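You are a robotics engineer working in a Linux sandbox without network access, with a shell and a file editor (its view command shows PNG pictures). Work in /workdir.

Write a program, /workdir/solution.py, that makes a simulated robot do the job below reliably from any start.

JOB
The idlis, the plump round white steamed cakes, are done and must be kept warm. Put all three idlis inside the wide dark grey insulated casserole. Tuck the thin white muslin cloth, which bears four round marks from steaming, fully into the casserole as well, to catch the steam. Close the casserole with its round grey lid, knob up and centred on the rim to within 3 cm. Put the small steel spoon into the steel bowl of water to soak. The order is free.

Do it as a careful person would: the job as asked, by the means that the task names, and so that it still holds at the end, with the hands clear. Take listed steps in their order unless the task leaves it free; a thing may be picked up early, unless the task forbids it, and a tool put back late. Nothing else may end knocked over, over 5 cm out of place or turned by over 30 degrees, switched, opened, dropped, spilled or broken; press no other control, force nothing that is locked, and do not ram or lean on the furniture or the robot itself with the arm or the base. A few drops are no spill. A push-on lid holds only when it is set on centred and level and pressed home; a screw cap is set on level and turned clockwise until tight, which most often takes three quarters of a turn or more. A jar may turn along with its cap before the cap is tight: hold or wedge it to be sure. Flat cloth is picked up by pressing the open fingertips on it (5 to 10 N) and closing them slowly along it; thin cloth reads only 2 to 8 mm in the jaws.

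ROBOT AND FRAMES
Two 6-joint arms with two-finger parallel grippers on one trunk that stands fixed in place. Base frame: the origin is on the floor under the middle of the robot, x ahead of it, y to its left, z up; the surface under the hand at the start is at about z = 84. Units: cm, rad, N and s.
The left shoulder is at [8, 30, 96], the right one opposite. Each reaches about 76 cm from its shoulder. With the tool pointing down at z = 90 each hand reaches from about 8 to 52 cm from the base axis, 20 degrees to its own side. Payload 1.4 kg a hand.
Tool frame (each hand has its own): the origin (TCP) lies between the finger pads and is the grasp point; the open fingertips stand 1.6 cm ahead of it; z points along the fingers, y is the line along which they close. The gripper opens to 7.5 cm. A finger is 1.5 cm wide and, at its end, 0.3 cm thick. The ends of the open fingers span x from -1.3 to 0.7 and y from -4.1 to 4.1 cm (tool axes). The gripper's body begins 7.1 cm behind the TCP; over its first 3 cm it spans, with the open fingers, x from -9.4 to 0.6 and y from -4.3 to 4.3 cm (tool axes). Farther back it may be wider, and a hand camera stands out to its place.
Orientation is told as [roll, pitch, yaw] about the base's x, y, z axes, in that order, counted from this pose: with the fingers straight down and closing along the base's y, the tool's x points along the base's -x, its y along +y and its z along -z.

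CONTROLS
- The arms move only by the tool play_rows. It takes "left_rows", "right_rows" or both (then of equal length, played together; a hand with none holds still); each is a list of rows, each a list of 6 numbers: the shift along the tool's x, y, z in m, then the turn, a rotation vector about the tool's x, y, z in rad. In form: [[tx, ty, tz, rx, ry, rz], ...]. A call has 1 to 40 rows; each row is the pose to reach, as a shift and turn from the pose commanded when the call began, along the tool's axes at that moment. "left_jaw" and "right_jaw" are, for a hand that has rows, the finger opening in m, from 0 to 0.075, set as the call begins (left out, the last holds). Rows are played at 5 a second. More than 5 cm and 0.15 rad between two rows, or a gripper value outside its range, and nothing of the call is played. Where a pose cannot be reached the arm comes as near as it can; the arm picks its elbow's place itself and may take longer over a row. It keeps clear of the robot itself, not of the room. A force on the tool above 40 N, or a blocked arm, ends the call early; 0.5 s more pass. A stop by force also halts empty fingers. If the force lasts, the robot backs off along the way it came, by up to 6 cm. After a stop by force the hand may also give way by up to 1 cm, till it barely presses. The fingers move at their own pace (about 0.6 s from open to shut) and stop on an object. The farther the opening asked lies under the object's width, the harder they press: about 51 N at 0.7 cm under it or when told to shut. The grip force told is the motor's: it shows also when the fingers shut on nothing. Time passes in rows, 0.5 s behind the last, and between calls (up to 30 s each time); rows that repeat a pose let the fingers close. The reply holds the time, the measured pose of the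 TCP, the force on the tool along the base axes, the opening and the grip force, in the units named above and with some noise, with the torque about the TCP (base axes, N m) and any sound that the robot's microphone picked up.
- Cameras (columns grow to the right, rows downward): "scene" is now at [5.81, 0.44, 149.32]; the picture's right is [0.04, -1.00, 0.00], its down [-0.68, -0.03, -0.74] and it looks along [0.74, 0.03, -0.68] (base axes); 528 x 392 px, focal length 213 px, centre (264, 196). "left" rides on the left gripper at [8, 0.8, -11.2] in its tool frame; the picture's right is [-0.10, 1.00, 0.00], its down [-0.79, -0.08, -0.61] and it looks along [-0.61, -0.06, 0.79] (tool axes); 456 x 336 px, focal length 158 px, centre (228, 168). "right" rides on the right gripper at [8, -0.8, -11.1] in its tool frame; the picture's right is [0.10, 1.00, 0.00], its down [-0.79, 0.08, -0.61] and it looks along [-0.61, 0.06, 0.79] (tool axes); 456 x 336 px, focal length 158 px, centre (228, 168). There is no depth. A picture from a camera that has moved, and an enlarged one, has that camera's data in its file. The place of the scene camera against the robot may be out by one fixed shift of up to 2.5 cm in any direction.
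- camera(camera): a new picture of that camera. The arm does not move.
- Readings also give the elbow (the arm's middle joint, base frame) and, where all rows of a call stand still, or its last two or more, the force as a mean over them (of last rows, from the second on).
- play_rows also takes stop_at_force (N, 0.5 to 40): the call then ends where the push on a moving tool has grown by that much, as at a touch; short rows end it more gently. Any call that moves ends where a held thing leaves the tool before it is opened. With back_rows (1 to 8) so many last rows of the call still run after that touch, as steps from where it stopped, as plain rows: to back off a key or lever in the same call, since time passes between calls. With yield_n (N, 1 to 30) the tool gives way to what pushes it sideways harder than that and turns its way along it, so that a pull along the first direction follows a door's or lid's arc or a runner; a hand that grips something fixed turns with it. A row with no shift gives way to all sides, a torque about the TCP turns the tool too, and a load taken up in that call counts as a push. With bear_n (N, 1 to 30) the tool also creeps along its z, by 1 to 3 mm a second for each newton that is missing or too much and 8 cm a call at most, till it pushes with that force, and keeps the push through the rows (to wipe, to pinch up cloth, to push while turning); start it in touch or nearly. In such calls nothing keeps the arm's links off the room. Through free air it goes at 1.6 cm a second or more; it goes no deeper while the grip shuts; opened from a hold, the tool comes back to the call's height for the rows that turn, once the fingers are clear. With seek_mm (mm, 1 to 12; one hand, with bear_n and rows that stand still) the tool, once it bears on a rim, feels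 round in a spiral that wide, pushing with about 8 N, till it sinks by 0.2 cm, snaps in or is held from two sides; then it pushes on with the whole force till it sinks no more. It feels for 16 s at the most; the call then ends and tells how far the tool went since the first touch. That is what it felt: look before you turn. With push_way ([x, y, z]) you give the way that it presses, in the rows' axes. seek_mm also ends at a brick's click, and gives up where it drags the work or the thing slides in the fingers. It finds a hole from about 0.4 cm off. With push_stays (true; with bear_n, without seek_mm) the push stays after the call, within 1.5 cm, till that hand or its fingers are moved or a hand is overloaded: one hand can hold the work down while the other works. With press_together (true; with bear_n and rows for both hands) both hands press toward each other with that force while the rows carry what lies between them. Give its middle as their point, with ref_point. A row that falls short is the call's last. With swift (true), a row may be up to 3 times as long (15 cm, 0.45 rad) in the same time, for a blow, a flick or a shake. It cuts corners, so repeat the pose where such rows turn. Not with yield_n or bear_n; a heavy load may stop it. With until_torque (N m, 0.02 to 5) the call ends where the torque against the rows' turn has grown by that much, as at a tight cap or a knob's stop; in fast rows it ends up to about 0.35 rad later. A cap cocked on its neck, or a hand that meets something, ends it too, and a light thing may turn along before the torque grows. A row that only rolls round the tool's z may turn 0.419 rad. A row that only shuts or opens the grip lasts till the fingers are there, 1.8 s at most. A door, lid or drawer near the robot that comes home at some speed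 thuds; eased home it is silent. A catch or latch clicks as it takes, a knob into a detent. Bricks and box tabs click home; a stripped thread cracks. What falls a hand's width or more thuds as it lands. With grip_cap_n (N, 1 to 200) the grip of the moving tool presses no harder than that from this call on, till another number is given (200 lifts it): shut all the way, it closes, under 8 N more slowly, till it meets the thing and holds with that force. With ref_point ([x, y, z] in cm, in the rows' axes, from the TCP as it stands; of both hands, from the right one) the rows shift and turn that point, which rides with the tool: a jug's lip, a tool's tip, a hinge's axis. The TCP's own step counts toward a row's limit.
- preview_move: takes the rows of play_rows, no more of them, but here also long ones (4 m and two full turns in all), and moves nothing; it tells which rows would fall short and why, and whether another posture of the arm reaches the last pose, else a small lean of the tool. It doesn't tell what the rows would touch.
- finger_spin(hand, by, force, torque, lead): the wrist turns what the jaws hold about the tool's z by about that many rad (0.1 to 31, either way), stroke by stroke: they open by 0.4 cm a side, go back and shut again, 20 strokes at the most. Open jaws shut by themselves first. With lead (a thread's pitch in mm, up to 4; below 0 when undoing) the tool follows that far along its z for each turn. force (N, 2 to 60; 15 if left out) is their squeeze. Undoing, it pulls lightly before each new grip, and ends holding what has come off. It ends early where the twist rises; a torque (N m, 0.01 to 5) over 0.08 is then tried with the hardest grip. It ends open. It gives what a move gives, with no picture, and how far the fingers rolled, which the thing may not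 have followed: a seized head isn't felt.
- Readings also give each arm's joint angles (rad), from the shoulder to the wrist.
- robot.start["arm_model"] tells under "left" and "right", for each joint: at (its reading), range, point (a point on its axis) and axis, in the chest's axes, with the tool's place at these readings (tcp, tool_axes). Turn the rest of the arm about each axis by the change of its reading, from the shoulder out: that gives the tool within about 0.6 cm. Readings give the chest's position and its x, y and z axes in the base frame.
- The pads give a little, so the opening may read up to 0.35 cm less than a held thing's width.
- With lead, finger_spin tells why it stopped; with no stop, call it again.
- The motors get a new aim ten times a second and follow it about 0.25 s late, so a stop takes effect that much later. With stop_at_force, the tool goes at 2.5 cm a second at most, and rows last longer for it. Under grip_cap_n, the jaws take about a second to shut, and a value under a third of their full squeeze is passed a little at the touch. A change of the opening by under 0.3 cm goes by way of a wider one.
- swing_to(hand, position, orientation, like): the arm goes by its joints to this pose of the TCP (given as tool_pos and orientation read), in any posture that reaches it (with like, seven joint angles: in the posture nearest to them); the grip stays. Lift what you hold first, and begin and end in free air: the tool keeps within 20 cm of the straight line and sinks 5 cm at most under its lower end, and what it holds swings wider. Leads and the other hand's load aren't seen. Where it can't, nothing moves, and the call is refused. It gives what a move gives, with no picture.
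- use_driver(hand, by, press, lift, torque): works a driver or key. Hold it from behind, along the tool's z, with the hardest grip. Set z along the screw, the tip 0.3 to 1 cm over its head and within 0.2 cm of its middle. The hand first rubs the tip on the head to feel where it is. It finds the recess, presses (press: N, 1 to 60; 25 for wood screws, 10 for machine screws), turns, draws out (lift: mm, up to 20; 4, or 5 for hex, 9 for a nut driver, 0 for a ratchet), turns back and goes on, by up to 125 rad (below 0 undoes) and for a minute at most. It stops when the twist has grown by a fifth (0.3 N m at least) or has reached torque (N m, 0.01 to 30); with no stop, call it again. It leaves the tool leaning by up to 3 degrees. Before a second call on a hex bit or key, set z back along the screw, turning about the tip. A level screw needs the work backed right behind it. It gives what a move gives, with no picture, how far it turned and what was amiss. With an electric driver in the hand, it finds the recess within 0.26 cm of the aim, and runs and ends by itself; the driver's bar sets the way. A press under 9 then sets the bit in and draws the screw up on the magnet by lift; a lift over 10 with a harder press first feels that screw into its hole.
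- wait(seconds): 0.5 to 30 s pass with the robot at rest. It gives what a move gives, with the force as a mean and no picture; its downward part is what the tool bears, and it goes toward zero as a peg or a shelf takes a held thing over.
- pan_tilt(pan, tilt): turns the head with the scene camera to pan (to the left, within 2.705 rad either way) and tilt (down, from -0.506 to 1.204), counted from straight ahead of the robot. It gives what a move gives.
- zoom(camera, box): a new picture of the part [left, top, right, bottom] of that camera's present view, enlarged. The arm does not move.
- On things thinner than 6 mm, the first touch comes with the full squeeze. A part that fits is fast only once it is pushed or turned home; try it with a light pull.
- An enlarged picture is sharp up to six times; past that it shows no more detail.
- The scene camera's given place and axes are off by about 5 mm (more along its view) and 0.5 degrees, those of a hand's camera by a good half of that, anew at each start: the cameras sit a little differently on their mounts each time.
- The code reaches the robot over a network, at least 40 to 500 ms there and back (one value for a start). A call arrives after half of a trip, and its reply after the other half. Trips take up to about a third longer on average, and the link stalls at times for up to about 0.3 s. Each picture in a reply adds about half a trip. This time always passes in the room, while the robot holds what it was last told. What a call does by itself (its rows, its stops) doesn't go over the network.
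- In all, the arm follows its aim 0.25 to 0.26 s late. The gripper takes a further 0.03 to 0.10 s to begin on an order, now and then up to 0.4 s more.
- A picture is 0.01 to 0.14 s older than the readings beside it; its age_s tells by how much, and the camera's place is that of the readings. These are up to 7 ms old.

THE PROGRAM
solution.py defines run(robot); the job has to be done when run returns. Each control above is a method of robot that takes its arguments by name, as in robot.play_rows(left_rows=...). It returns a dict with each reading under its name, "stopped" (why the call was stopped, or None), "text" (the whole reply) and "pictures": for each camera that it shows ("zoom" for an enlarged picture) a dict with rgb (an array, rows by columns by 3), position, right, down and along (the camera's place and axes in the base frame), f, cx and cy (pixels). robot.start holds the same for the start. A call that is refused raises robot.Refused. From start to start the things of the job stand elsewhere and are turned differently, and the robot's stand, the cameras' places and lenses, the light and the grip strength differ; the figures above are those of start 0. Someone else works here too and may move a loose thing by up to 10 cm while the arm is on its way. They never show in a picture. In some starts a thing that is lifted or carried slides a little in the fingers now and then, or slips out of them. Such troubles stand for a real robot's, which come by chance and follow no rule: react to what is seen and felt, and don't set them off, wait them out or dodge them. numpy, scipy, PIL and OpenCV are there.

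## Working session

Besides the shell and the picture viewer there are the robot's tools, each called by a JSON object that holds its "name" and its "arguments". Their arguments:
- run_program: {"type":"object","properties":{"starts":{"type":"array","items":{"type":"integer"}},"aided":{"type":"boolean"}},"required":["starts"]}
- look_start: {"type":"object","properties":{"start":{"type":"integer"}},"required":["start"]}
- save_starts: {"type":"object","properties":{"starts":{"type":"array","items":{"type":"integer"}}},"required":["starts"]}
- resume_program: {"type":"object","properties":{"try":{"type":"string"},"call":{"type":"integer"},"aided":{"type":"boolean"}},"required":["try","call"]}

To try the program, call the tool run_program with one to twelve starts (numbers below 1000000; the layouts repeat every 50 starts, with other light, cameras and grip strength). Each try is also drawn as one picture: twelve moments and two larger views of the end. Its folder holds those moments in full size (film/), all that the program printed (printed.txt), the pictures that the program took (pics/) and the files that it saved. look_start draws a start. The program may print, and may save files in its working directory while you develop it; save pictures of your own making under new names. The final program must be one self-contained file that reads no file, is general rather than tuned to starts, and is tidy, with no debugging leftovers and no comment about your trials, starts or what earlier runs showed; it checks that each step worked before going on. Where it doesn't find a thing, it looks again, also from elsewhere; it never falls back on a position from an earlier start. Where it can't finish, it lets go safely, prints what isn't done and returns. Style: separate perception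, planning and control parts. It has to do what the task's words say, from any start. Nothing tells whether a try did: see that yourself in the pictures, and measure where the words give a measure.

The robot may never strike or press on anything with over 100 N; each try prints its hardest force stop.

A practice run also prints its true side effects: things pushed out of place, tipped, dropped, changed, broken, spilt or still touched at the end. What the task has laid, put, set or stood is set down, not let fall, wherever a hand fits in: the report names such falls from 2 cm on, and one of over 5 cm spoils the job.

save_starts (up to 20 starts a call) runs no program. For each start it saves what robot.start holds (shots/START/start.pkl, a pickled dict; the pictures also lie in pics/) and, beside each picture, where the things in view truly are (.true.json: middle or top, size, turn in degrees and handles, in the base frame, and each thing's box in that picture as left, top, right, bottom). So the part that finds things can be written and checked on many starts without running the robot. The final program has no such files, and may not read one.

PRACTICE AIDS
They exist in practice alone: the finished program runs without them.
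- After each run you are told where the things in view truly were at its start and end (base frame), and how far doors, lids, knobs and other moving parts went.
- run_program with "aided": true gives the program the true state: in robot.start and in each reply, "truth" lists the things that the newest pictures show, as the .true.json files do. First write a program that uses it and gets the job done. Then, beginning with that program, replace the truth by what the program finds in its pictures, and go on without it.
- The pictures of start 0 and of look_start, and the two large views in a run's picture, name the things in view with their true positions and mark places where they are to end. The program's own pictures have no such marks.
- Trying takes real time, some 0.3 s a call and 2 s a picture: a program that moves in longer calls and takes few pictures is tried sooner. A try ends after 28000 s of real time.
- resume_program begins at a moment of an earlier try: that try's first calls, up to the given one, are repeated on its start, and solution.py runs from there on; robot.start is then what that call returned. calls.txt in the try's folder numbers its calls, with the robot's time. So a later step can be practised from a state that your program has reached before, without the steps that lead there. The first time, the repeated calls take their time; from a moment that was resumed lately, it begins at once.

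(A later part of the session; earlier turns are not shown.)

```bash
cd /workdir/dev && cat p3_planning.py
```

```text
# --------------------------------------------------------------------------- planning

def tool_axes(heading, tilt, roll=0.0, swing=0.0):
    """Fingers leaning by tilt toward heading and by swing to its left, then rolled about their own line."""
    heading, tilt, roll, swing = np.broadcast_arrays(heading, tilt, roll, swing)
    lean = rotation(np.multiply.outer(-tilt, [0.0, 1.0, 0.0])) @ rotation(np.multiply.outer(swing, [1.0, 0.0, 0.0]))
    return turn_z(heading) @ lean @ turn_z(roll) @ TOOL_DOWN


def wrist_angles(heading, axes):
    """Tilt, roll and swing of tool axes: the inverse of tool_axes."""
    local = turn_z(-np.asarray(heading)) @ axes @ TOOL_DOWN
    tilt = np.arctan2(-local[..., 0, 2], local[..., 2, 2])
    swing = np.arcsin(np.clip(-local[..., 1, 2], -1, 1))
    return tilt, np.arctan2(local[..., 1, 0], local[..., 1, 1]), swing


def transform(position, axes, points):
    """Tool points in the base frame, for one pose or an array of poses."""
    return np.asarray(position)[..., None, :] + np.asarray(points) @ np.swapaxes(axes, -1, -2)


def combinations(*ranges):
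    return [grid.ravel() for grid in np.meshgrid(*ranges, indexing="ij")]


class Reach:
    """What one arm can reach, and how its true pose differs from the pose that its motors tell."""

    def __init__(self, start, side):
        model = start["arm_model"][side]
        points = np.array(model["point"]) + start["chest position"]
        tool = np.array(model["tool_axes"]).T
        at, self.limits = np.array(model["at"]), np.array(model["range"])
        self.base = points[0][:2]
        self.shoulder = np.array([apart(points[1], self.base), points[1][2]])
        wrist = points[6] + tool[:, 2] * ((points[5] - points[6]) @ tool[:, 2])
        self.wrist = tool.T @ (wrist - model["tcp"] - start["chest position"])
        links = np.array([points[3] - points[1], points[4] - points[3], wrist - points[4]])
        self.upper, self.fore, self.link = np.linalg.norm(links, axis=1)
        rise = np.arctan2(links[:, 2], links[:, :2] @ unit(wrist[:2] - self.base))
        self.shoulder_zero, self.pitch_zero = at[1] + rise[0], at[4] - rise[1] + rise[2]
        self.offset, self.lean = np.zeros(3), np.eye(3)

    def heading(self, position):
        d = np.asarray(position)[..., :2] - self.base
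        return np.arctan2(d[..., 1], d[..., 0])

    def radius(self, position):
        return apart(position, self.base)

    def place(self, heading, radius, z):
        return at_height(self.base + np.asarray(radius)[..., None] * direction(heading), z)

    def learn(self, told, true):
        frame = turn_z(self.heading(told[0]))
        self.offset, self.lean = true[0] - told[0], frame.T @ true[1] @ told[1].T @ frame

    def to_true(self, position, axes):
        frame = turn_z(self.heading(position))
        return position + self.offset, frame @ self.lean @ np.swapaxes(frame, -1, -2) @ axes

    def to_told(self, position, axes):
        frame = turn_z(self.heading(position - self.offset))
        return position - self.offset, frame @ self.lean.T @ np.swapaxes(frame, -1, -2) @ axes

    def slack(self, position, axes):
        """How far the joint nearest to a stop is from it at a true pose; below 0 the pose is out of reach."""
        position, axes = self.to_told(position, axes)
        wrist = position + axes @ self.wrist
        tilt, roll, swing = wrist_angles(self.heading(wrist), axes)
        out = self.radius(wrist) - self.link * np.sin(tilt) - self.shoulder[0]
        up = wrist[..., 2] + self.link * np.cos(tilt) - self.shoulder[1]
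        span = np.hypot(out, up)
        bend = np.arccos(np.clip((span ** 2 - self.upper ** 2 - self.fore ** 2) / (2 * self.upper * self.fore), -1, 1))
        upper = np.arctan2(up, out) + np.arctan2(self.fore * np.sin(bend), self.upper + self.fore * np.cos(bend))
        pitch = self.pitch_zero + upper - bend - tilt + np.pi / 2
        return np.min([0.12 * (self.upper + self.fore - 0.25 - span), 2.5 - bend, 1.3 - np.abs(swing),
                       self.shoulder_zero - upper - self.limits[1][0], self.limits[4][1] - np.abs(pitch),
                       self.limits[6][1] - np.abs(roll)], axis=0)

    def least_tilt(self, position, tilt=0.0, roll=0.0, swing=0.0, slack=0.06):
        """For each position, the least tilt from the given one upward at which it is within reach."""
        position = np.atleast_2d(position)
        tilts = np.broadcast_to(tilt, len(position))[:, None] + np.radians(np.arange(0, 76, 2.0))
        parts = [np.repeat(np.broadcast_to(v, len(position)), tilts.shape[1]) for v in (self.heading(position), roll, swing)]
        axes = tool_axes(parts[0], tilts.ravel(), parts[1], parts[2])
        room = np.minimum(self.slack(np.repeat(position, tilts.shape[1], axis=0), axes), slack).reshape(tilts.shape)
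        return tilts[np.arange(len(position)), room.argmax(1)]

    def upright(self, position, tilt=0.0, roll=0.0, slack=0.12):
        """The pose at this position with the fingers as steep as they can be."""
        position = np.asarray(position, float)
        return position, tool_axes(self.heading(position), self.least_tilt(position, tilt, roll, 0.0, slack)[0], roll)


def hand_spheres(opening):
    """Spheres (x, y, z, radius in tool axes) that cover the hand. The first TIPS of them are the fingertips."""
    half = opening / 2
    finger = [(-0.3, 0.15, 1.1, 0.5), (-0.4, 0.2, 0.0, 0.7), (-0.3, 0.5, -1.6, 0.9), (-2.2, 0.4, -1.6, 0.8),
              (-0.4, 1.0, -3.2, 1.1), (-4.0, 0.8, -3.2, 1.0), (-0.5, 1.3, -5.0, 1.2), (-3.2, 1.3, -5.0, 1.2),
              (-6.0, 1.3, -5.0, 1.2), (-8.6, 1.3, -5.0, 1.2), (-0.5, 1.3, -6.6, 1.2), (-8.4, 1.3, -6.6, 1.2)]
    spheres = [(x, side * (half + y), z, r) for x, y, z, r in finger for side in (-1, 1)]
    spheres += [(x, y, -8.3, 1.7) for x in (-7.8, -4.4, -1.0) for y in (-2.8, 0.0, 2.8)]
    spheres += [(-4.4, 0, -12.0, 3.4), (-4.4, 0, -16.6, 4.6), (-4.4, 0, -24.0, 5.0)]
    spheres += [(1.0, 0, -12.0, 0.9), (3.0, 0, -12.0, 0.9), (5.0, 0, -12.0, 0.9), (6.5, 0, -12.0, 0.9), (8.5, 0, -12.0, 1.8)]
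    return np.array(spheres, float)


TIPS = 4
TIP_CORNERS = np.array([[-1.0, 0.0, 1.6], [0.65, 0.0, 1.6]])


def lowest_tip(axes, opening):
    """How far below the TCP the lowest corner of the fingertips is."""
    corners = np.r_[TIP_CORNERS + [0, opening / 2 + 0.2, 0], TIP_CORNERS - [0, opening / 2 + 0.2, 0]]
    return -(axes[..., 2, :] @ corners.T).min(-1)


class Obstacles:
    """The counter and upright tubes standing on it: (centre, inner radius, outer radius, top)."""

    def __init__(self, tubes):
        self.tubes = tubes

    def distance(self, points, counter=True):
        nearest = points[..., 2] - COUNTER_Z if counter else np.full(points.shape[:-1], np.inf)
        for centre, inner, outer, top in self.tubes:
            radial = apart(points, centre)
            across = np.maximum(inner - radial, radial - outer) if inner > 0 else radial - outer
            above = points[..., 2] - top
            outside = np.hypot(np.maximum(across, 0), np.maximum(above, 0))
            nearest = np.minimum(nearest, outside + np.minimum(np.maximum(across, above), 0))
        return nearest

    def clearance(self, position, axes, spheres):
        return (self.distance(transform(position, axes, spheres[:, :3])) - spheres[:, 3]).min(-1)

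    def working_clearance(self, position, axes, opening):
        """Like clearance for the bare hand, but the fingertips may touch what they stand on."""
        spheres = hand_spheres(opening)
        walls = Obstacles([tube for tube in self.tubes if tube[3] > CASSEROLE_FLOOR_Z])
        tips = walls.distance(transform(position, axes, spheres[:TIPS, :3]), counter=False) - spheres[:TIPS, 3]
        return np.minimum(tips.min(-1), self.clearance(position, axes, spheres[TIPS:]))


def sweep(reach, start, goal, height, pull=0.0, level=False):
    """A path that rises to a height, swings about the shoulder, drawn in by pull, and sinks to the goal.

    The fingers tilt outward as far as reach demands, unless level is set.
    """
    ends = np.array([start[0], goal[0]])
    headings, radii = reach.heading(ends), reach.radius(ends)
    angles = np.array([wrist_angles(h, pose[1]) for h, pose in zip(headings, (start, goal))])
    rises = np.maximum(height - ends[:, 2], 0.0)
    count = int(max(apart(*ends) / 1.5, np.abs(angles[1] - angles[0]).max() / 0.06, 2)) + 1
    up, down = (np.linspace(0, 1, int(rise) + 2)[:-1] for rise in rises)
    share = np.r_[np.zeros(len(up)), np.linspace(0, 1, count), np.ones(len(down))]
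    tops = ends[:, 2] + rises
    z = np.r_[ends[0, 2] + up * rises[0], np.linspace(*tops, count), ends[1, 2] + down[::-1] * rises[1]]
    heading = headings[0] + share * (headings[1] - headings[0])
    positions = reach.place(heading, radii[0] + share * (radii[1] - radii[0]) - pull * np.sin(np.pi * share), z)
    tilt, roll, swing = (angles[0] + share[:, None] * (angles[1] - angles[0])).T
    if not level:
        extra = reach.least_tilt(positions, tilt, roll, swing, 0.04) - tilt
        extra = ndimage.uniform_filter1d(ndimage.maximum_filter1d(extra, 3, mode="nearest"), 3, mode="nearest")
        extra[[0, -1]] = 0.0
        tilt = tilt + extra
    return positions, tool_axes(heading, tilt, roll, swing)


def plan_path(reach, obstacles, start, goal, spheres, margin=2.0, lowest=0.0, level=False):
    """The lowest sweep from start to goal that keeps the spheres off the obstacles."""
    ends = [obstacles.clearance(*pose, spheres) for pose in (start, goal)]
    floor = max(start[0][2], goal[0][2], lowest)
    best = None
    for extra in (0, 2, 4, 6, 9, 12, 15, 18, 22):
        for pull in (0, 6, 14):
            positions, axes = sweep(reach, start, goal, floor + extra, pull, level)
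            wanted = np.minimum.reduce([np.full(len(positions), margin)] + [
                end + 0.12 * np.linalg.norm(positions - pose[0], axis=1) - 0.3 for end, pose in zip(ends, (start, goal))])
            lack = max((wanted - obstacles.clearance(positions, axes, spheres)).max(), 0.0)
            lack += 20 * max(-reach.slack(positions, axes)[1:-1].min(), 0.0)
            if lack == 0:
                return positions, axes
            if best is None or lack < best[0]:
                best = lack, positions, axes
    DEBUG.append(('path lack', best[0]))
    if best[0] > 0.7 * margin:
        raise Trouble("there is no free path for the hand")
    return best[1:]


def shortfall(value, wanted):
    return np.maximum(wanted - value, 0.0)


def cheapest(cost, usable, what):
    if not usable.any():
        raise Trouble(f"the hand finds no way to {what}")
    return np.where(usable, cost, np.inf).argmin()


IDLI_HOVER = 3.4


def idli_pinch(idli, axes):
    """TCP positions at which open fingers with these axes stand evenly on either side of an idli, and its width there."""
    across = unit(axes[..., :2, 1])
    spread = (idli.outline - idli.centre) @ np.swapaxes(np.atleast_2d(across), -1, -2)
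    low, high = spread.min(0).reshape(across.shape[:-1]), spread.max(0).reshape(across.shape[:-1])
    z = COUNTER_Z + 0.3 + lowest_tip(axes, JAW_OPEN)
    depth = (COUNTER_Z + IDLI_HALF_HEIGHT - z + 0.45 * axes[..., 2, 0]) / axes[..., 2, 2]
    pad = -0.45 * axes[..., :2, 0] + depth[..., None] * axes[..., :2, 2]
    return at_height(idli.centre + across * ((low + high) / 2)[..., None] - pad, z), high - low


def plan_idli_grasp(reach, obstacles, idli, tried=()):
    """A grasp across the narrow side of an idli, away from the closing directions already tried."""
    heading, tilt = combinations(np.radians(np.arange(0, 360, 5)), np.radians(np.arange(-20, 46, 2.5)))
    axes = tool_axes(heading, tilt)
    positions, width = idli_pinch(idli, axes)
    slack = np.minimum(reach.slack(positions, axes), reach.slack(positions + IDLI_HOVER * UP, axes))
    room = np.minimum.reduce([obstacles.working_clearance(positions + lift * UP, axes, JAW_OPEN) for lift in (0, 2, 4)])
    _, roll, swing = wrist_angles(reach.heading(positions), axes)
    cost = (4 * shortfall(7.0, width) + 6 * shortfall(7.3, width) + 2 * tilt ** 2 + 0.25 * np.abs(roll)
            + 6 * shortfall(slack, 0.15) + 1.5 * shortfall(room, 1.5) ** 2)
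    for earlier in tried:
        cost += 1.5 * np.exp(-(np.sin(heading - earlier) / 0.25) ** 2)
    best = cheapest(cost, (slack > 0.01) & (room > 0.2), "grasp an idli")
    DEBUG.append(('idli grasp', 'w', width[best].round(2), 'min', width.min().round(2), 'tilt', np.degrees(tilt[best]).round(), 'roll', np.degrees(roll[best]).round(), 'slack', slack[best].round(2), 'room', room[best].round(1)))
    return positions[best], axes[best]


@dataclass
class Held:
    """A flat thing in the fingers: its middle and its upward normal in tool axes."""
    middle: np.ndarray
    normal: np.ndarray

    def disc(self, radius, thickness):
        first = unit(np.cross(self.normal, [0.0, 1.0, 0.0]))
        ring = direction(np.linspace(0, 2 * np.pi, 16, endpoint=False)) @ np.array([first, np.cross(self.normal, first)])
        return np.c_[self.middle + (radius - thickness) * ring, np.full(16, thickness)]


def plan_idli_setdown(reach, obstacles, casserole, held, taken, remaining):
    """A pose that sets the held idli on the casserole's floor and leaves room for the remaining ones."""
    turn, bearing, out, tilt, swing = combinations(
        np.radians(np.arange(-110, 111, 10)), np.radians(np.arange(0, 360, 15)), [0.0, 3.0, 5.0, 6.5],
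        np.radians([-5, 0, 5, 10, 15, 20, 25]), np.radians([-10, 0, 10]))
    spots = casserole + out[:, None] * direction(bearing + reach.heading(casserole))
    axes = tool_axes(reach.heading(spots), tilt, turn, swing)
    slope = np.arccos(np.clip(axes[:, 2] @ held.normal, -1, 1))
    lift = np.hypot(IDLI_HALF_HEIGHT * np.cos(slope), IDLI_RADIUS * np.sin(slope))
    positions = at_height(spots, CASSEROLE_FLOOR_Z + lift) - axes @ held.middle
    positions[:, 2] = np.maximum(positions[:, 2], CASSEROLE_FLOOR_Z + 0.2 + lowest_tip(axes, JAW_OPEN))
    slack = reach.slack(positions, axes)
    keep = (slack > 0.02) & (slope < 0.8)
    spots, axes, slope, positions, slack, out = (v[keep] for v in (spots, axes, slope, positions, slack, out))
    room = np.minimum.reduce([obstacles.working_clearance(positions + rise * UP, axes, JAW_OPEN) for rise in (0, 3)])
    cost = 3 * slope ** 2 + 6 * shortfall(slack, 0.12) + 2 * shortfall(room, 1.6) ** 2
    for other in taken:
        cost += 0.6 * shortfall(apart(spots, other), 8.8) ** 2
    if remaining:
        cost += 0.3 * shortfall(out, 5.0)
        cost += 0.03 * remaining * np.abs(reach.radius(spots) - reach.radius(casserole) - 2.0)
    best = cheapest(cost, room > 0.3, "set an idli down in the casserole")
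    DEBUG.append(('idli put', (spots[best] - casserole).round(1), 'slope', np.degrees(slope[best]).round(), np.degrees(wrist_angles(reach.heading(positions[best]), axes[best])).round(), 'slack', slack[best].round(2), 'room', room[best].round(1), 'cost', cost[best].round(2)))
    return positions[best], axes[best]
```

```bash
cd /workdir/dev && cat p4_control.py p5_task.py main_x.py dbg.py
```

```text
# --------------------------------------------------------------------------- control

class Head:
    """The head camera, giving enlarged pictures that are located on the counter map."""

    def __init__(self, robot, counter):
        self.robot, self.counter = robot, counter
        self.wide = View(robot.start["pictures"]["scene"])
        self.aimed_at = None
        self.shift = np.zeros(3)

    def picture(self, centre, span):
        """A picture that is span high about a place on the counter, with the camera where it is told to be."""
        line = at_height(centre, COUNTER_Z + 2) - [3.0, 0.0, 148.0]
        if self.aimed_at is None or apart(self.aimed_at, centre) > 1:
            self.robot.pan_tilt(pan=float(np.arctan2(line[1], line[0])),
                                tilt=float(np.clip(np.arctan2(-line[2], np.hypot(*line[:2])), 0.2, 1.2)))
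            self.aimed_at = np.array(centre[:2])
        rows, columns = self.wide.rgb.shape[:2]
        share = min(span * self.wide.f / np.linalg.norm(line) / rows, 1.0)
        half = np.array([columns, rows]) * share / 2
        box = np.round(np.r_[np.array([columns, rows]) / 2 - half, np.array([columns, rows]) / 2 + half])
        view = View(self.robot.zoom(camera="scene", box=[int(v) for v in box])["pictures"]["zoom"])
        return view.nudged(np.r_[self.shift, 0, 0, 0])

    def look(self, centre, span=50.0):
        view = self.picture(centre, span)
        located = self.counter.locate(view, 0.8, 0.012)
        DEBUG.append(('head', getattr(self.counter, 'debug', None), located is not None))
        return located or view


class Arm:
    """One arm, commanded in true poses."""

    def __init__(self, robot, side, counter):
        self.robot, self.side, self.counter = robot, side, counter
        self.reach = Reach(robot.start, side)
        self.read(robot.start)
        self.aim = self.told
        camera = View(robot.start["pictures"][side])
        self.mount = self.told[1].T @ (camera.position - self.told[0]), self.told[1].T @ camera.axes
        self.mount_shift = np.zeros(3)

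    def read(self, reply):
        side = self.side
        axes = Rotation.from_euler("xyz", reply[side + "_orientation"]).as_matrix() @ TOOL_DOWN
        self.told = np.array(reply[side + "_tool_pos"], float), axes
        self.force = np.array(reply[side + "_wrist_force"], float)
        self.opening = float(reply[side + "_width"])
        self.stopped = reply.get("stopped")

    @property
    def pose(self):
        return self.reach.to_true(*self.told)

    def play(self, positions, axes, jaw=None, **options):
        """Plays told poses as rows, and keeps track of the pose that the arm then aims at."""
        origin, frame = self.aim
        rows = np.c_[(positions - origin) @ frame / 100, rotvec(frame.T @ axes)]
        options[self.side + "_rows"] = rows.tolist()
        if jaw is not None:
            options[self.side + "_jaw"] = float(np.clip(jaw, 0, JAW_OPEN)) / 100
        self.read(self.robot.play_rows(**options))
        DEBUG.append(('  play', self.side[0], len(rows), self.pose[0].round(2), 'lag', (self.told[0] - positions[-1]).round(2), 'F', self.force, 'w', self.opening, self.stopped or ''))
        if self.stopped or "bear_n" in options:
            self.aim = self.told
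            return
        lag, twist = positions[-1] - self.told[0], rotvec(axes[-1] @ self.told[1].T)
        self.aim = self.told[0] + np.clip(lag, -1.0, 1.0), rotation(np.clip(twist, -0.03, 0.03)) @ self.told[1]

    def follow(self, positions, axes, step=3.0, jaw=None, relative=False, hold=1, **options):
        """Moves smoothly through true poses. With relative, the arm's present lag behind its aim is carried along."""
        positions, axes = self.reach.to_told(np.atleast_2d(positions), np.reshape(axes, (-1, 3, 3)))
        if relative:
            positions, axes = positions + self.aim[0] - self.told[0], self.aim[1] @ self.told[1].T @ axes
        positions, axes = np.r_[[self.aim[0]], positions], np.r_[[self.aim[1]], axes]
        turns = rotvec(axes[1:] @ np.swapaxes(axes[:-1], 1, 2))
        lengths = np.maximum(np.linalg.norm(np.diff(positions, axis=0), axis=1) / step,
                             np.linalg.norm(turns, axis=1) / min(0.045 * step, 0.11))
        clock = np.r_[0, np.cumsum(lengths + 1e-6)]
        count = int(np.ceil(1.25 * clock[-1]))
        share = np.arange(1, count + 1) / count
        index = np.interp((share - np.sin(2 * np.pi * share) * 0.035) * clock[-1], clock, np.arange(len(clock)))
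        index = np.r_[index, np.repeat(index[-1], hold)]
        leg = np.minimum(index.astype(int), len(turns) - 1)
        part = (index - leg)[:, None]
        row_positions = positions[leg] + part * (positions[leg + 1] - positions[leg])
        row_axes = rotation(part * turns[leg]) @ axes[leg]
        for rows in np.array_split(np.arange(len(index)), int(np.ceil(len(index) / 38))):
            self.play(row_positions[rows], row_axes[rows], jaw, **options)
            if self.stopped:
                return False
            jaw = None
        return True

    def shift(self, change, step=1.5, **options):
        position, axes = self.pose
        return self.follow(position + change, axes, step, relative=True, **options)

    def settle(self, position, axes, within=0.2):
        """Corrects what friction and sag have left between the hand and a pose."""
        for _ in range(3):
            if np.linalg.norm(self.pose[0] - position) < within and np.linalg.norm(rotvec(axes @ self.pose[1].T)) < 0.02:
                return
            self.follow(position, axes, 1.5, relative=True)

    def jaws(self, opening, force=None, rows=3):
        options = {} if force is None else {"grip_cap_n": force}
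        self.play(np.repeat([self.aim[0]], rows, 0), np.repeat([self.aim[1]], rows, 0), opening, **options)

    def calibrate_camera(self):
        """Finds the camera's true place on the hand from the open fingertips, seen against the floor."""
        view = View(self.robot.zoom(camera=self.side, box=[152, 100, 304, 212])["pictures"]["zoom"])
        shift = mount_shift(view.placed(*self.mount))
        DEBUG.append(('mount', self.side, shift))
        if shift is not None:
            self.mount_shift = shift
        return shift is not None

    def look(self, locate=True):
        """A picture from the hand, with its true camera. Updates what is known of the hand's true pose."""
        view = View(self.robot.camera(camera=self.side)["pictures"][self.side])
        told_axes = view.axes @ self.mount[1].T
        told = view.position - told_axes @ self.mount[0], told_axes
        place = self.mount[0] + self.mount_shift
        on_hand = view.placed(place, self.mount[1])
        for part in hand_outline(self.opening):
            on_hand.hide(part)
        position, axes = self.reach.to_true(*told)
        view = view.placed(position + axes @ place, axes @ self.mount[1])
        located = self.counter.locate(view) if locate else None
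        self.located = located is not None
        if located is None:
            DEBUG.append(('look', 'not located', locate and getattr(self.counter, 'debug', None)))
            return view
        axes = located.axes @ self.mount[1].T
        self.reach.learn(told, (located.position - axes @ place, axes))
        DEBUG.append(('look', self.side[0], self.counter.debug, 'at', self.pose[0].round(2), 'off', self.reach.offset.round(2), 'lean', np.degrees(rotvec(self.reach.lean)).round(1)))
        return located


# --------------------------------------------------------------------------- the job

class Job:
    def __init__(self, robot):
        self.counter = CounterMap()
        self.head = Head(robot, self.counter)
        self.left, self.right = (Arm(robot, side, self.counter) for side in ("left", "right"))
        self.casserole = self.lid = self.bowl = self.spoon = self.cloth = None
        self.idlis, self.stowed = [], []

    def obstacles(self, without=None):
        tubes = [(idli.centre, 0, apart(idli.outline, idli.centre).max(), COUNTER_Z + 2 * IDLI_HALF_HEIGHT)
                 for idli in self.idlis if idli is not without]
        if self.casserole is not None:
            tubes += [(self.casserole, CASSEROLE_INNER, CASSEROLE_RADIUS, CASSEROLE_TOP_Z),
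                      (self.casserole, 0, CASSEROLE_RADIUS, CASSEROLE_FLOOR_Z)]
            tubes += [(self.casserole + spot, 0, IDLI_RADIUS - 0.6, CASSEROLE_FLOOR_Z + 2 * IDLI_HALF_HEIGHT) for spot in self.stowed]
        if self.lid is not None and without != "lid":
            tubes += [(self.lid, 0, LID_RADIUS, COUNTER_Z + 1.8), (self.lid, 0, 9.0, COUNTER_Z + 3.2),
                      (self.lid, 0, KNOB_RADIUS, COUNTER_Z + LID_HEIGHT)]
        if self.bowl is not None:
            tubes.append((self.bowl, BOWL_RADIUS - 1.0, BOWL_RADIUS, BOWL_TOP_Z))
        return Obstacles(tubes)

    def travel(self, arm, goal, load=None, step=3.0, jaw=None, without=None, **options):
        spheres = hand_spheres(max(arm.opening, jaw or 0))
        if load is not None:
            spheres = np.r_[spheres, load]
        path = plan_path(arm.reach, self.obstacles(without), arm.pose, goal, spheres, **options)
        if not arm.follow(path[0][1:], path[1][1:], step, jaw):
            raise Trouble(f"the {arm.side} arm was stopped on its way")

    def park(self, arm, heading=1.8):
        position = arm.reach.place(heading if arm is self.left else -heading, 25.0, 102.0)
        self.travel(arm, arm.reach.upright(position, 0.25), step=4.0, lowest=102.0, jaw=JAW_OPEN)

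    def prepare(self):
        for arm in (self.right, self.left):
            self.park(arm)
            if not arm.calibrate_camera():
                self.park(arm, 2.1)
                arm.calibrate_camera()
        self.survey()

    def survey(self):
        """Maps the counter, corrects the head camera's height by the known sizes of things, and finds them."""
        views = [self.head.picture((58, 2), 56)]
        self.counter.add(views[0])
        for centre, span in (((57, 32), 52), ((56, -30), 48), ((55, -70), 52)):
            views.append(self.head.look(centre, span))
            self.counter.add(views[-1])
        middle, left, right, far = views
        casserole, bowl, lid = find_casserole(right, (53, -25), 28), find_bowl(left, (66, 20), 28), find_knob(far, (55, -58), 28)
        rings = []
        if casserole is not None:
            rings.append((right, CASSEROLE_TOP_Z, CASSEROLE_LIP, fit_lip(right, casserole)[1]))
        if bowl is not None:
            rings.append((left, BOWL_TOP_Z, BOWL_RADIUS, fit_circle(left, bowl, BOWL_TOP_Z, BOWL_RADIUS, 0.5, darkening)[1]))
        if lid is not None:
            z = COUNTER_Z + LID_EDGE_HEIGHT
            rings.append((far, z, LID_RADIUS, fit_circle(far, lid, z, LID_RADIUS, 0.8, greening)[1]))
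        error = height_error(rings) if rings else 0.0
        DEBUG.append(('height error', round(error, 2), [round(height_error([r]), 2) for r in rings]))
        foot = at_height(middle.position, COUNTER_Z)
        scale = 1 - error / (middle.position[2] - COUNTER_Z)
        self.head.shift = np.array([0.0, 0.0, -error])
        middle, left, right, far = views = [v.placed(foot + scale * (v.position - foot), v.axes) for v in views]
        self.casserole, self.bowl = find_casserole(right, (53, -25), 28), find_bowl(left, (66, 20), 28)
        self.lid, self.spoon = find_knob(far, (55, -58), 28), find_spoon(left, (50, 28), 26)
        self.idlis = find_idlis(middle, (50, 0), 26)
        self.cloth = find_cloth(far, (52, -80), 28, self.solids())
        things = self.solids()
        if self.cloth is not None:
            things.append(at_height(self.cloth, COUNTER_Z + 0.5))
        self.counter.__init__()
        for view in views:
            self.counter.add(view, things)
        DEBUG.append(('survey', 'cas', self.casserole, 'lid', self.lid, 'bowl', self.bowl, self.spoon, [i.centre for i in self.idlis]))

    def solids(self):
        """Point sets around the known things that stand up from the counter."""
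        shapes = [(self.casserole, CASSEROLE_RADIUS + 0.3, CASSEROLE_TOP_Z), (self.lid, LID_RADIUS + 0.2, COUNTER_Z + 1.4),
                  (self.bowl, BOWL_RADIUS + 0.3, BOWL_TOP_Z)]
        shapes += [(idli.centre, IDLI_RADIUS + 0.5, COUNTER_Z + 2) for idli in self.idlis]
        return [cylinder(centre, radius, COUNTER_Z, top) for centre, radius, top in shapes if centre is not None]

    def spot_idli(self, view, idli, span=13.0):
        """Updates an idli from a picture, and tells how far it has moved."""
        others = [other for other in self.idlis if other is not idli]
        seen = [found for found in find_idlis(view, idli.centre, span)
                if all(apart(found.centre, other.centre) > 3.5 for other in others)]
        if not seen:
            raise Trouble("an idli is not where it was seen")
        found = min(seen, key=lambda f: apart(f.centre, idli.centre))
        moved = apart(found.centre, idli.centre)
        idli.centre, idli.outline = found.centre, found.outline
        return moved

    def pick_idli(self, idli, tried):
        arm = self.right
        grasp = plan_idli_grasp(arm.reach, self.obstacles(idli), idli, tried)
        self.travel(arm, (grasp[0] + IDLI_HOVER * UP - 3 * grasp[1][:, 2], grasp[1]), jaw=JAW_OPEN)
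        self.spot_idli(arm.look(), idli)
        position, axes = plan_idli_grasp(arm.reach, self.obstacles(idli), idli, tried)
        self.travel(arm, (position + IDLI_HOVER * UP, axes), step=2.0, without=idli, margin=1.0)
        for _ in range(5):
            self.spot_idli(arm.look(), idli)
            axes = arm.pose[1]
            position, width = idli_pinch(idli, axes)
            miss = position + IDLI_HOVER * UP - arm.pose[0]
            DEBUG.append(('idli miss', (miss @ axes).round(2), 'width', width.round(2), idli.centre))
            if abs(miss @ axes[:, 1]) < 0.12 and np.linalg.norm(miss) < 0.8:
                break
            arm.shift(miss)
        arm.follow(position, axes, 0.6, relative=True)
        arm.look()
        arm.jaws(0.0, force=8.0, rows=6)
        arm.look(False)
        position, axes = arm.pose
        held = Held(axes.T @ (at_height(idli.centre, COUNTER_Z + IDLI_HALF_HEIGHT) - position), axes.T @ UP)
        held.middle[1] = 0.0
        arm.shift(3 * UP, 1.0)
        arm.look(False)
        return held

    def stow_idli(self, idli):
        arm = self.right
        held = self.pick_idli(idli, [])
        self.idlis = [other for other in self.idlis if other is not idli]
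        taken = [self.casserole + spot for spot in self.stowed]
        goal = plan_idli_setdown(arm.reach, self.obstacles(), self.casserole, held, taken, len(self.idlis))
        self.travel(arm, (goal[0] + 1.5 * UP, goal[1]), held.disc(IDLI_RADIUS + 0.3, IDLI_HALF_HEIGHT), step=2.0)
        arm.look(False)
        arm.follow(*goal, 0.6, relative=True)
        self.stowed.append((goal[0] + goal[1] @ held.middle)[:2] - self.casserole)
        arm.jaws(JAW_OPEN, force=200)
        arm.shift(3.5 * UP, 1.0)
        arm.look(False)


def run(robot):
    job = Job(robot)
    job.prepare()
    for idli in sorted(job.idlis, key=lambda i: i.centre[0]):
        job.stow_idli(idli)
    job.park(job.right)
    job.head.look(job.casserole, 40)


import pickle, time, traceback
np.set_printoptions(suppress=True, precision=2, linewidth=250)
class _Debug:
    lines = []
    def append(self, item):
        self.lines.append(' '.join(('%.2f' % x if isinstance(x, float) else str(x)) for x in item).replace('np.int64', '').replace('np.float64', ''))
DEBUG = _Debug()
class Logged:
    def __init__(self, robot):
        self.r = robot; self.start = robot.start; self.Refused = robot.Refused; self.log = [('start', {}, robot.start)]; self.last = {}
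    def __getattr__(self, name):
        f = getattr(self.r, name)
        def g(**kw):
            out = f(**kw)
            self.log.append((name, kw, out))
            if name != 'pan_tilt': DEBUG.lines.append('#%d' % (len(self.log) - 1) + (' pic' if out.get('pictures') else '') + ' ')
            for k, t in enumerate(out.get('truth') or []):
                if 'centre' in t and t['name'] in ('idli', 'muslin cloth', 'casserole lid', 'spoon', 'insulated casserole', 'water bowl'):
                    seen = self.last.setdefault(t['name'], [])
                    if not any(np.abs(np.array(c) - t['centre']).max() < 0.25 for c in seen[-6:]):
                        seen.append(t['centre']); DEBUG.lines.append('TRUE %s %s %s' % (t['name'], t['centre'], [t.get('yaw'), t.get('tilt')] if 'yaw' in t else t.get('top_z')))
            if 'thud' in out['text'] or 'sound' in out['text']: DEBUG.lines.append('SOUND ' + ' | '.join(l for l in out['text'].split('\n') if 'thud' in l or 'sound' in l))
            return out
        return g
_run = run
def run(robot):
    robot = Logged(robot)
    try: _run(robot)
    except Exception:
        DEBUG.lines.append(traceback.format_exc()); print(traceback.format_exc()[-600:])
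    finally:
        for n, kw, o in robot.log:
            o.pop('text', None)
        pickle.dump(robot.log, open('log.pkl', 'wb'))
        open('debug.txt', 'w').write('\n'.join(DEBUG.lines).replace(' \n', ' '))
```

```bash
cd /workdir && ls runs/008_start1 runs/008_start1/pics | head -70 && cat runs/008_start1/debug.txt | head -150
```

```text
runs/008_start1:
calls.txt
debug.txt
film
film.png
log.pkl
pics
printed.txt
solution.py

runs/008_start1/pics:
000_left.json
000_left.png
000_right.json
000_right.png
000_scene.json
000_scene.png
003_zoom.json
003_zoom.png
006_zoom.json
006_zoom.png
008_zoom.json
008_zoom.png
010_zoom.json
010_zoom.png
013_zoom.json
013_zoom.png
015_zoom.json
015_zoom.png
019_right.json
019_right.png
022_right.json
022_right.png
025_right.json
025_right.png
027_right.json
027_right.png
030_right.json
030_right.png
032_right.json
032_right.png
036_right.json
036_right.png
039_right.json
039_right.png
041_right.json
041_right.png
046_right.json
046_right.png
051_right.json
051_right.png
054_right.json
054_right.png
056_right.json
056_right.png
059_right.json
059_right.png
061_right.json
061_right.png
064_right.json
064_right.png
066_right.json
066_right.png
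070_right.json
070_right.png
075_right.json
075_right.png
078_right.json
078_right.png
080_right.json
#1 TRUE idli [45.0, -5.2, 85.3] 86.6
TRUE idli [57.0, -4.9, 85.3] 86.5
TRUE idli [50.8, 6.1, 85.3] 86.6
TRUE muslin cloth [52.9, -82.7, 84.3] 85.7
TRUE casserole lid [53.0, -57.0, 86.9] [-90.0, 0]
TRUE spoon [46.2, 27.4, 84.9] [-82.0, 0]
TRUE water bowl [72.5, 16.7, 87.2] [74.0, 0]
  play r 28 [  0.37 -54.37 101.99] lag [ 0.06 -0.03 -0.01] F [-0.7 -5.2  3.3] w 7.48 #2 pic mount right [ 0.54  0.02 -0.46]
#3   play l 26 [  0.43  54.38 101.93] lag [ 0.12  0.02 -0.07] F [0.  2.6 2.7] w 7.51 #4 pic mount left [-0.09 -0.2  -0.01]
#6 pic #8 pic head ((259), 259) True
#10 pic head ((218), 239) True
#12 pic head ((201), 224) True
cas 0.95 13.90 1.00
bowl 0.94 8.18 0.99
knob 0.93 0.69 2.40 1.00
height error -0.16 [-0.17, 0.59, -0.59]
cas 0.95 13.94 1.00
bowl 0.94 8.20 0.99
knob 0.94 0.69 2.41 1.00
spoon 1.13
idli [53.  7.] 3.74 0.12 0.93 0.3
idli [46. -5.] 4.07 0.27 0.95 0.32
idli [58. -5.] 3.70 0.04 0.91 0.38
idli [49. 22.] 2.02 0.31 0.25 0.36
cloth [ 52.6 -82.2] 430.31 0.91 [0.06 0.12]
survey cas [ 54.06 -26.66] lid [ 53.18 -56.42] bowl [74.45 17.24] Spoon(centre=array([48.1 , 28.65]), heading=(4.834562028024292)) [array([52.62,  6.69]), array([46.44, -4.55]), array([58.33, -4.58])]
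idli grasp w 7.67 min 7.67 tilt 7.00 roll 23.00 slack 0.19 room 2.70
#13 TRUE insulated casserole [53.0, -27.0, 89.5] [-90.0, 0]
  play r 22 [ 43.43 -41.25 102.28] lag [-0.1  -0.13  0.29] F [-6.4  1.2 -3.7] w 7.48 #14   play r 21 [46.28 -5.58 92.72] lag [ 0.18 -0.13  0.37] F [-7.6 -4.6 -1. ] w 7.48 #15 pic look not located ((32), 87)
idli [46. -4.] 4.18 0.32 0.95 0.27
idli grasp w 7.82 min 7.82 tilt 5.00 roll 27.00 slack 0.15 room 2.70
#16   play r 5 [45.59 -4.86 89.71] lag [ 0.11 -0.08  0.36] F [1.4 0.1 1.8] w 7.48 #17 pic look r ((146), 152) at [46.82 -4.82 89.71] off [1.23 0.04 0.  ] lean [-0.2  2.7 -1.6]
idli [46. -4.] 4.14 0.29 0.94 0.32
idli miss [0.38 0.25 0.3 ] width 7.80 [46.45 -4.45]
#18   play r 2 [46.19 -5.15 88.1 ] lag [-0.1  -0.23 -0.94] F [7.3 4.6 0.2] w 7.48 #19 pic look r ((142), 146) at [46.2  -5.19 88.01] off [ 1.24 -0.   -0.09] lean [-0.3  2.8 -1.6]
idli [46. -4.] 4.21 0.25 0.86 0.33
idli miss [-0.32  0.12 -1.41] width 7.46 [46.33 -4.39]
#20   play r 3 [46.63 -4.8  90.74] lag [ 0.24 -0.13  0.37] F [-5.4 -4.2 -0.8] w 7.48 #21 pic look r ((137), 146) at [46.68 -4.82 90.83] off [ 1.29 -0.02  0.  ] lean [-0.2  2.7 -1.6]
idli [46. -4.] 4.13 0.29 0.95 0.31
idli miss [0.4  0.1  1.42] width 7.79 [46.46 -4.47]
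#22   play r 3 [46.15 -5.17 88.44] lag [-0.03 -0.28 -0.58] F [7.6 4.4 1.2] w 7.48 #23 pic look r ((147), 152) at [46.16 -5.13 88.37] off [ 1.3   0.02 -0.07] lean [-0.3  2.8 -1.7]
idli [46. -4.] 4.14 0.31 0.92 0.33
idli miss [-0.3  -0.01 -1.05] width 7.55 [46.46 -4.46]
#24   play r 2 [46.58 -4.79 90.36] lag [ 0.22 -0.14  0.34] F [-5.3 -4.  -1. ] w 7.48 #25 pic look r ((137), 145) at [46.6  -4.84 90.42] off [ 1.32 -0.03 -0.01] lean [-0.2  2.6 -1.7]
idli [46. -4.] 4.13 0.29 0.96 0.31
idli miss [0.32 0.04 1.02] width 7.79 [46.46 -4.47]
#26   play r 2 [46.1  -5.18 88.39] lag [-0.1  -0.29 -0.65] F [ 4.2  1.7 -0.5] w 7.48 #27   play r 7 [46.47 -4.96 86.09] lag [-0.04 -0.23 -0.55] F [10.7  7.1  0.7] w 7.48 #28 pic look r ((145), 151) at [46.4  -4.87 86.01] off [ 1.25  0.06 -0.09] lean [-0.5  2.8 -1.6]
#29 TRUE idli [45.3, -5.4, 85.5] 87.1
  play r 6 [46.35 -4.85 85.98] lag [-0.09 -0.21 -0.58] F [ 6.8  3.3 -0.7] w 2.59 #30 pic look not located False
#31 TRUE idli [45.4, -5.3, 88.5] 90.2
  play r 5 [46.48 -4.76 89.03] lag [ 0.04 -0.12 -0.53] F [-2.2 -0.8 -2.2] w 2.12 #32 pic look not located False
idli put [1.2 6.4] slope 3.00 [  -0. -110.   -0.] slack 0.25 room 2.50 cost 0.01
path lack 0.17
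#33 TRUE idli [50.7, -12.6, 103.1] 104.7
  play r 29 [ 51.74 -12.25 103.91] lag [-0.02 -0.04 -0.12] F [2.7 1.1 0.9] w 2.08 #34 TRUE idli [54.0, -20.6, 88.1] 89.8
  play r 29 [ 55.32 -20.    88.67] lag [-0.04 -0.05 -0.05] F [ 4.1 -0.2  0.5] w 2.08 #35 pic look not located False
#36 TRUE idli [54.1, -20.6, 86.9] 88.7
TRUE idli [57.0, -4.9, 85.3] 86.5
TRUE idli [50.8, 6.1, 85.3] 86.6
  play r 5 [ 55.42 -19.97  87.56] lag [ 0.03 -0.08  0.3 ] F [ 1.5 -0.3  1.5] w 2.08 #37 TRUE idli [54.8, -20.2, 86.5] 87.9
  play r 3 [ 55.36 -20.05  87.3 ] lag [-0.03 -0.16  0.04] F [ 0.   0.5 -0.2] w 7.51 #38   play r 6 [ 55.45 -20.03  90.8 ] lag [ 0.06 -0.14  0.04] F [-4.5 -1.1 -1. ] w 7.51 #39 pic look not located False
idli grasp w 7.27 min 7.24 tilt 30.00 roll -21.00 slack 0.23 room 2.60
#40   play r 32 [50.39  5.92 91.88] lag [ 0.11 -0.09 -0.13] F [9.4 8.5 2.9] w 7.51 #41 pic look r ((201), 219) at [50.77  5.78 91.39] off [ 1.63 -0.08 -0.58] lean [ 0.3  2.8 -1.7]
idli [53.  7.] 3.80 0.17 0.94 0.3
idli [58. -4.] 3.87 0.20 0.8 0.4
idli grasp w 7.27 min 7.24 tilt 28.00 roll -7.00 slack 0.17 room 2.70
#42   play r 7 [51.65  6.29 89.46] lag [-0.22 -0.01  0.04] F [-5.8 -5.2 -1.1] w 7.51 #43 pic look r ((172), 189) at [51.5   6.51 89.46] off [ 1.48  0.14 -0.58] lean [ 0.2  3.  -1.5]
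idli [53.  7.] 3.83 0.16 0.93 0.34
idli [59. -4.] 3.87 0.19 0.9 0.43
idli miss [-0.22 -0.39  0.13] width 7.29 [52.69  6.75]
#44   play r 2 [52.04  6.4  89.9 ] lag [-0.09  0.09  0.5 ] F [-12.   -9.3  -2.3] w 7.51 #45 pic look r ((184), 206) at [52.09  6.4  89.94] off [ 1.53  0.14 -0.54] lean [ 0.2  2.9 -1.5]
idli [53.  7.] 3.81 0.14 0.94 0.31
idli [58. -4.] 3.83 0.16 0.84 0.4
idli miss [0.42 0.01 0.34] width 7.29 [52.68  6.75]
#46   play r 10 [51.93  6.14 85.86] lag [-0.07 -0.06  0.32] F [8.2 7.2 4. ] w 7.51 #47 pic look r ((165), 177) at [51.9   6.15 85.79] off [ 1.5   0.15 -0.61] lean [ 0.2  3.  -1.5]
#48 TRUE idli [51.2, 5.9, 85.4] 86.9
  play r 6 [52.03  6.27 85.79] lag [0.06 0.06 0.32] F [2.8 2.9 1.7] w 2.48 #49 pic look not located False
#50 TRUE idli [51.1, 5.8, 88.0] 89.5
  play r 5 [51.93  6.16 88.55] lag [-0.04 -0.05  0.08] F [-5.9 -4.2 -2.2] w 1.77 #51 pic look not located False
idli put [ 1.6 -4.7] slope 16.00 [ -5. 111.  10.] slack 0.12 room 1.50 cost 0.28
#52 TRUE idli [56.3, -14.0, 99.3] 100.9
  play r 21 [ 57.62 -14.19 100.16] lag [-0.01  0.02 -0.87] F [-4.7 -0.9 -5.2] w 1.73 #53 TRUE idli [54.0, -31.5, 88.9] 90.7
  play r 20 [ 55.89 -32.02  89.35] lag [-0.01 -0.03  0.32] F [ 4.2 -0.4  0.1] w 1.73 #54 pic TRUE idli [57.0, -4.9, 85.3] 86.5
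look not located False
#55 TRUE idli [54.0, -31.5, 87.2] 89.0
  play r 5 [ 55.95 -31.99  87.68] lag [ 0.04 -0.03  0.47] F [1.9 0.  1.4] w 1.73 #56 TRUE idli [54.6, -20.2, 86.5] 87.9
TRUE idli [53.5, -32.4, 86.5] 88.4
  play r 3 [ 55.93 -32.    87.55] lag [ 0.02 -0.04  0.34] F [-7.6  1.  -0.4] w 7.51 #57   play r 6 [ 57.41 -32.08  91.17] lag [ 1.5  -0.12  0.46] F [-9.   2.1 -4. ] w 7.51 #58 pic look not located False
idli grasp w 7.43 min 7.29 tilt 25.00 roll -19.00 slack 0.15 room 1.30
#59   play r 31 [55.88 -4.97 93.04] lag [-0.35 -0.22  0.9 ] F [-2.  -2.   0.7] w 7.51 #60 pic look r ((238), 239) at [55.74 -5.17 93.2 ] off [ 1.36 -0.05 -0.45] lean [ 0.5  2.8 -1.8]
idli [58. -4.] 3.72 0.06 0.96 0.37
idli grasp w 7.39 min 7.31 tilt 25.00 roll -1.00 slack 0.16 room 1.10
#61   play r 9 [56.98 -4.83 89.52] lag [-0.67 -0.02  0.1 ] F [-6.2 -3.1 -1.9] w 7.51 #62 pic look r ((165), 175) at [56.81 -4.56 89.45] off [ 1.19  0.22 -0.52] lean [ 0.2  2.8 -1.8]
idli [58. -4.] 3.79 0.12 0.94 0.39
idli miss [-0.64 -0.54  0.24] width 7.43 [58.42 -4.46]
#63   play r 2 [57.72 -4.59 89.67] lag [-0.61  0.15  0.3 ] F [-10.9  -6.1  -2. ] w 7.51 #64 pic look r ((181), 183) at [57.65 -4.56 89.66] off [ 1.12  0.25 -0.53] lean [ 0.2  2.8 -1.7]
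idli [58. -4.] 3.77 0.12 0.95 0.38
idli miss [ 0.14 -0.23  0.16] width 7.39 [58.43 -4.47]
#65   play r 2 [57.79 -4.82 89.55] lag [-0.5   0.13  0.39] F [3.1 0.7 1.7] w 7.51 #66 pic look r ((170), 174) at [57.78 -4.86 89.5 ] off [ 1.11  0.21 -0.58] lean [ 0.2  2.8 -1.7]
idli [58. -4.] 3.77 0.12 0.95 0.39
idli miss [0.08 0.12 0.02] width 7.41 [58.43 -4.46]
#67   play r 9 [57.36 -5.03 85.73] lag [-0.82 -0.12  0.07] F [8.1 5.1 4.1] w 7.51 #68 pic look r ((149), 154) at [57.4  -5.16 85.84] off [ 1.15  0.08 -0.47] lean [ 0.1  3.  -1.8]
#69 TRUE idli [57.4, -4.9, 85.5] 87.0
  play r 6 [57.46 -5.07 85.99] lag [-0.76 -0.03  0.22] F [-3.5 -1.5  0.1] w 2.26 #70 pic look not located False
#71 TRUE idli [57.5, -4.9, 88.5] 90.0
  play r 5 [57.56 -5.07 89.07] lag [-0.66 -0.03  0.3 ] F [-8.4 -4.2 -2.4] w 1.92 #72 pic look not located False
idli put [-6.5 -0.4] slope 13.00 [10. -0. -0.] slack 0.71 room 1.40 cost 0.20
#73 TRUE idli [46.1, -26.9, 88.8] 90.8
  play r 32 [ 46.02 -27.03  89.42] lag [-0.6   0.15  0.29] F [ 2.2 -0.4 -0.2] w 1.67 #74 pic look not located False
#75 TRUE idli [46.7, -27.1, 87.4] 89.3
  play r 5 [ 46.62 -27.2   87.97] lag [-0.6   0.13  0.63] F [ 1.2 -0.5  1. ] w 1.67 #76 TRUE idli [46.2, -27.1, 86.5] 87.8
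  play r 3 [ 46.59 -27.21  87.89] lag [-0.63  0.12  0.55] F [-1.8  0.1  0. ] w 7.50 #77 TRUE idli [54.6, -20.2, 86.5] 87.9
TRUE idli [53.7, -32.3, 86.5] 88.1
  play r 6 [ 46.52 -27.26  90.34] lag [-0.7   0.07 -0.5 ] F [ 0.2  0.6 -2.3] w 7.50 #78 pic look not located False
#79   play r 27 [ -0.08 -54.47 102.48] lag [-0.39 -0.13  0.48] F [-1.5 -2.4  0.5] w 7.50 #81 pic head ((254), 258) True
```

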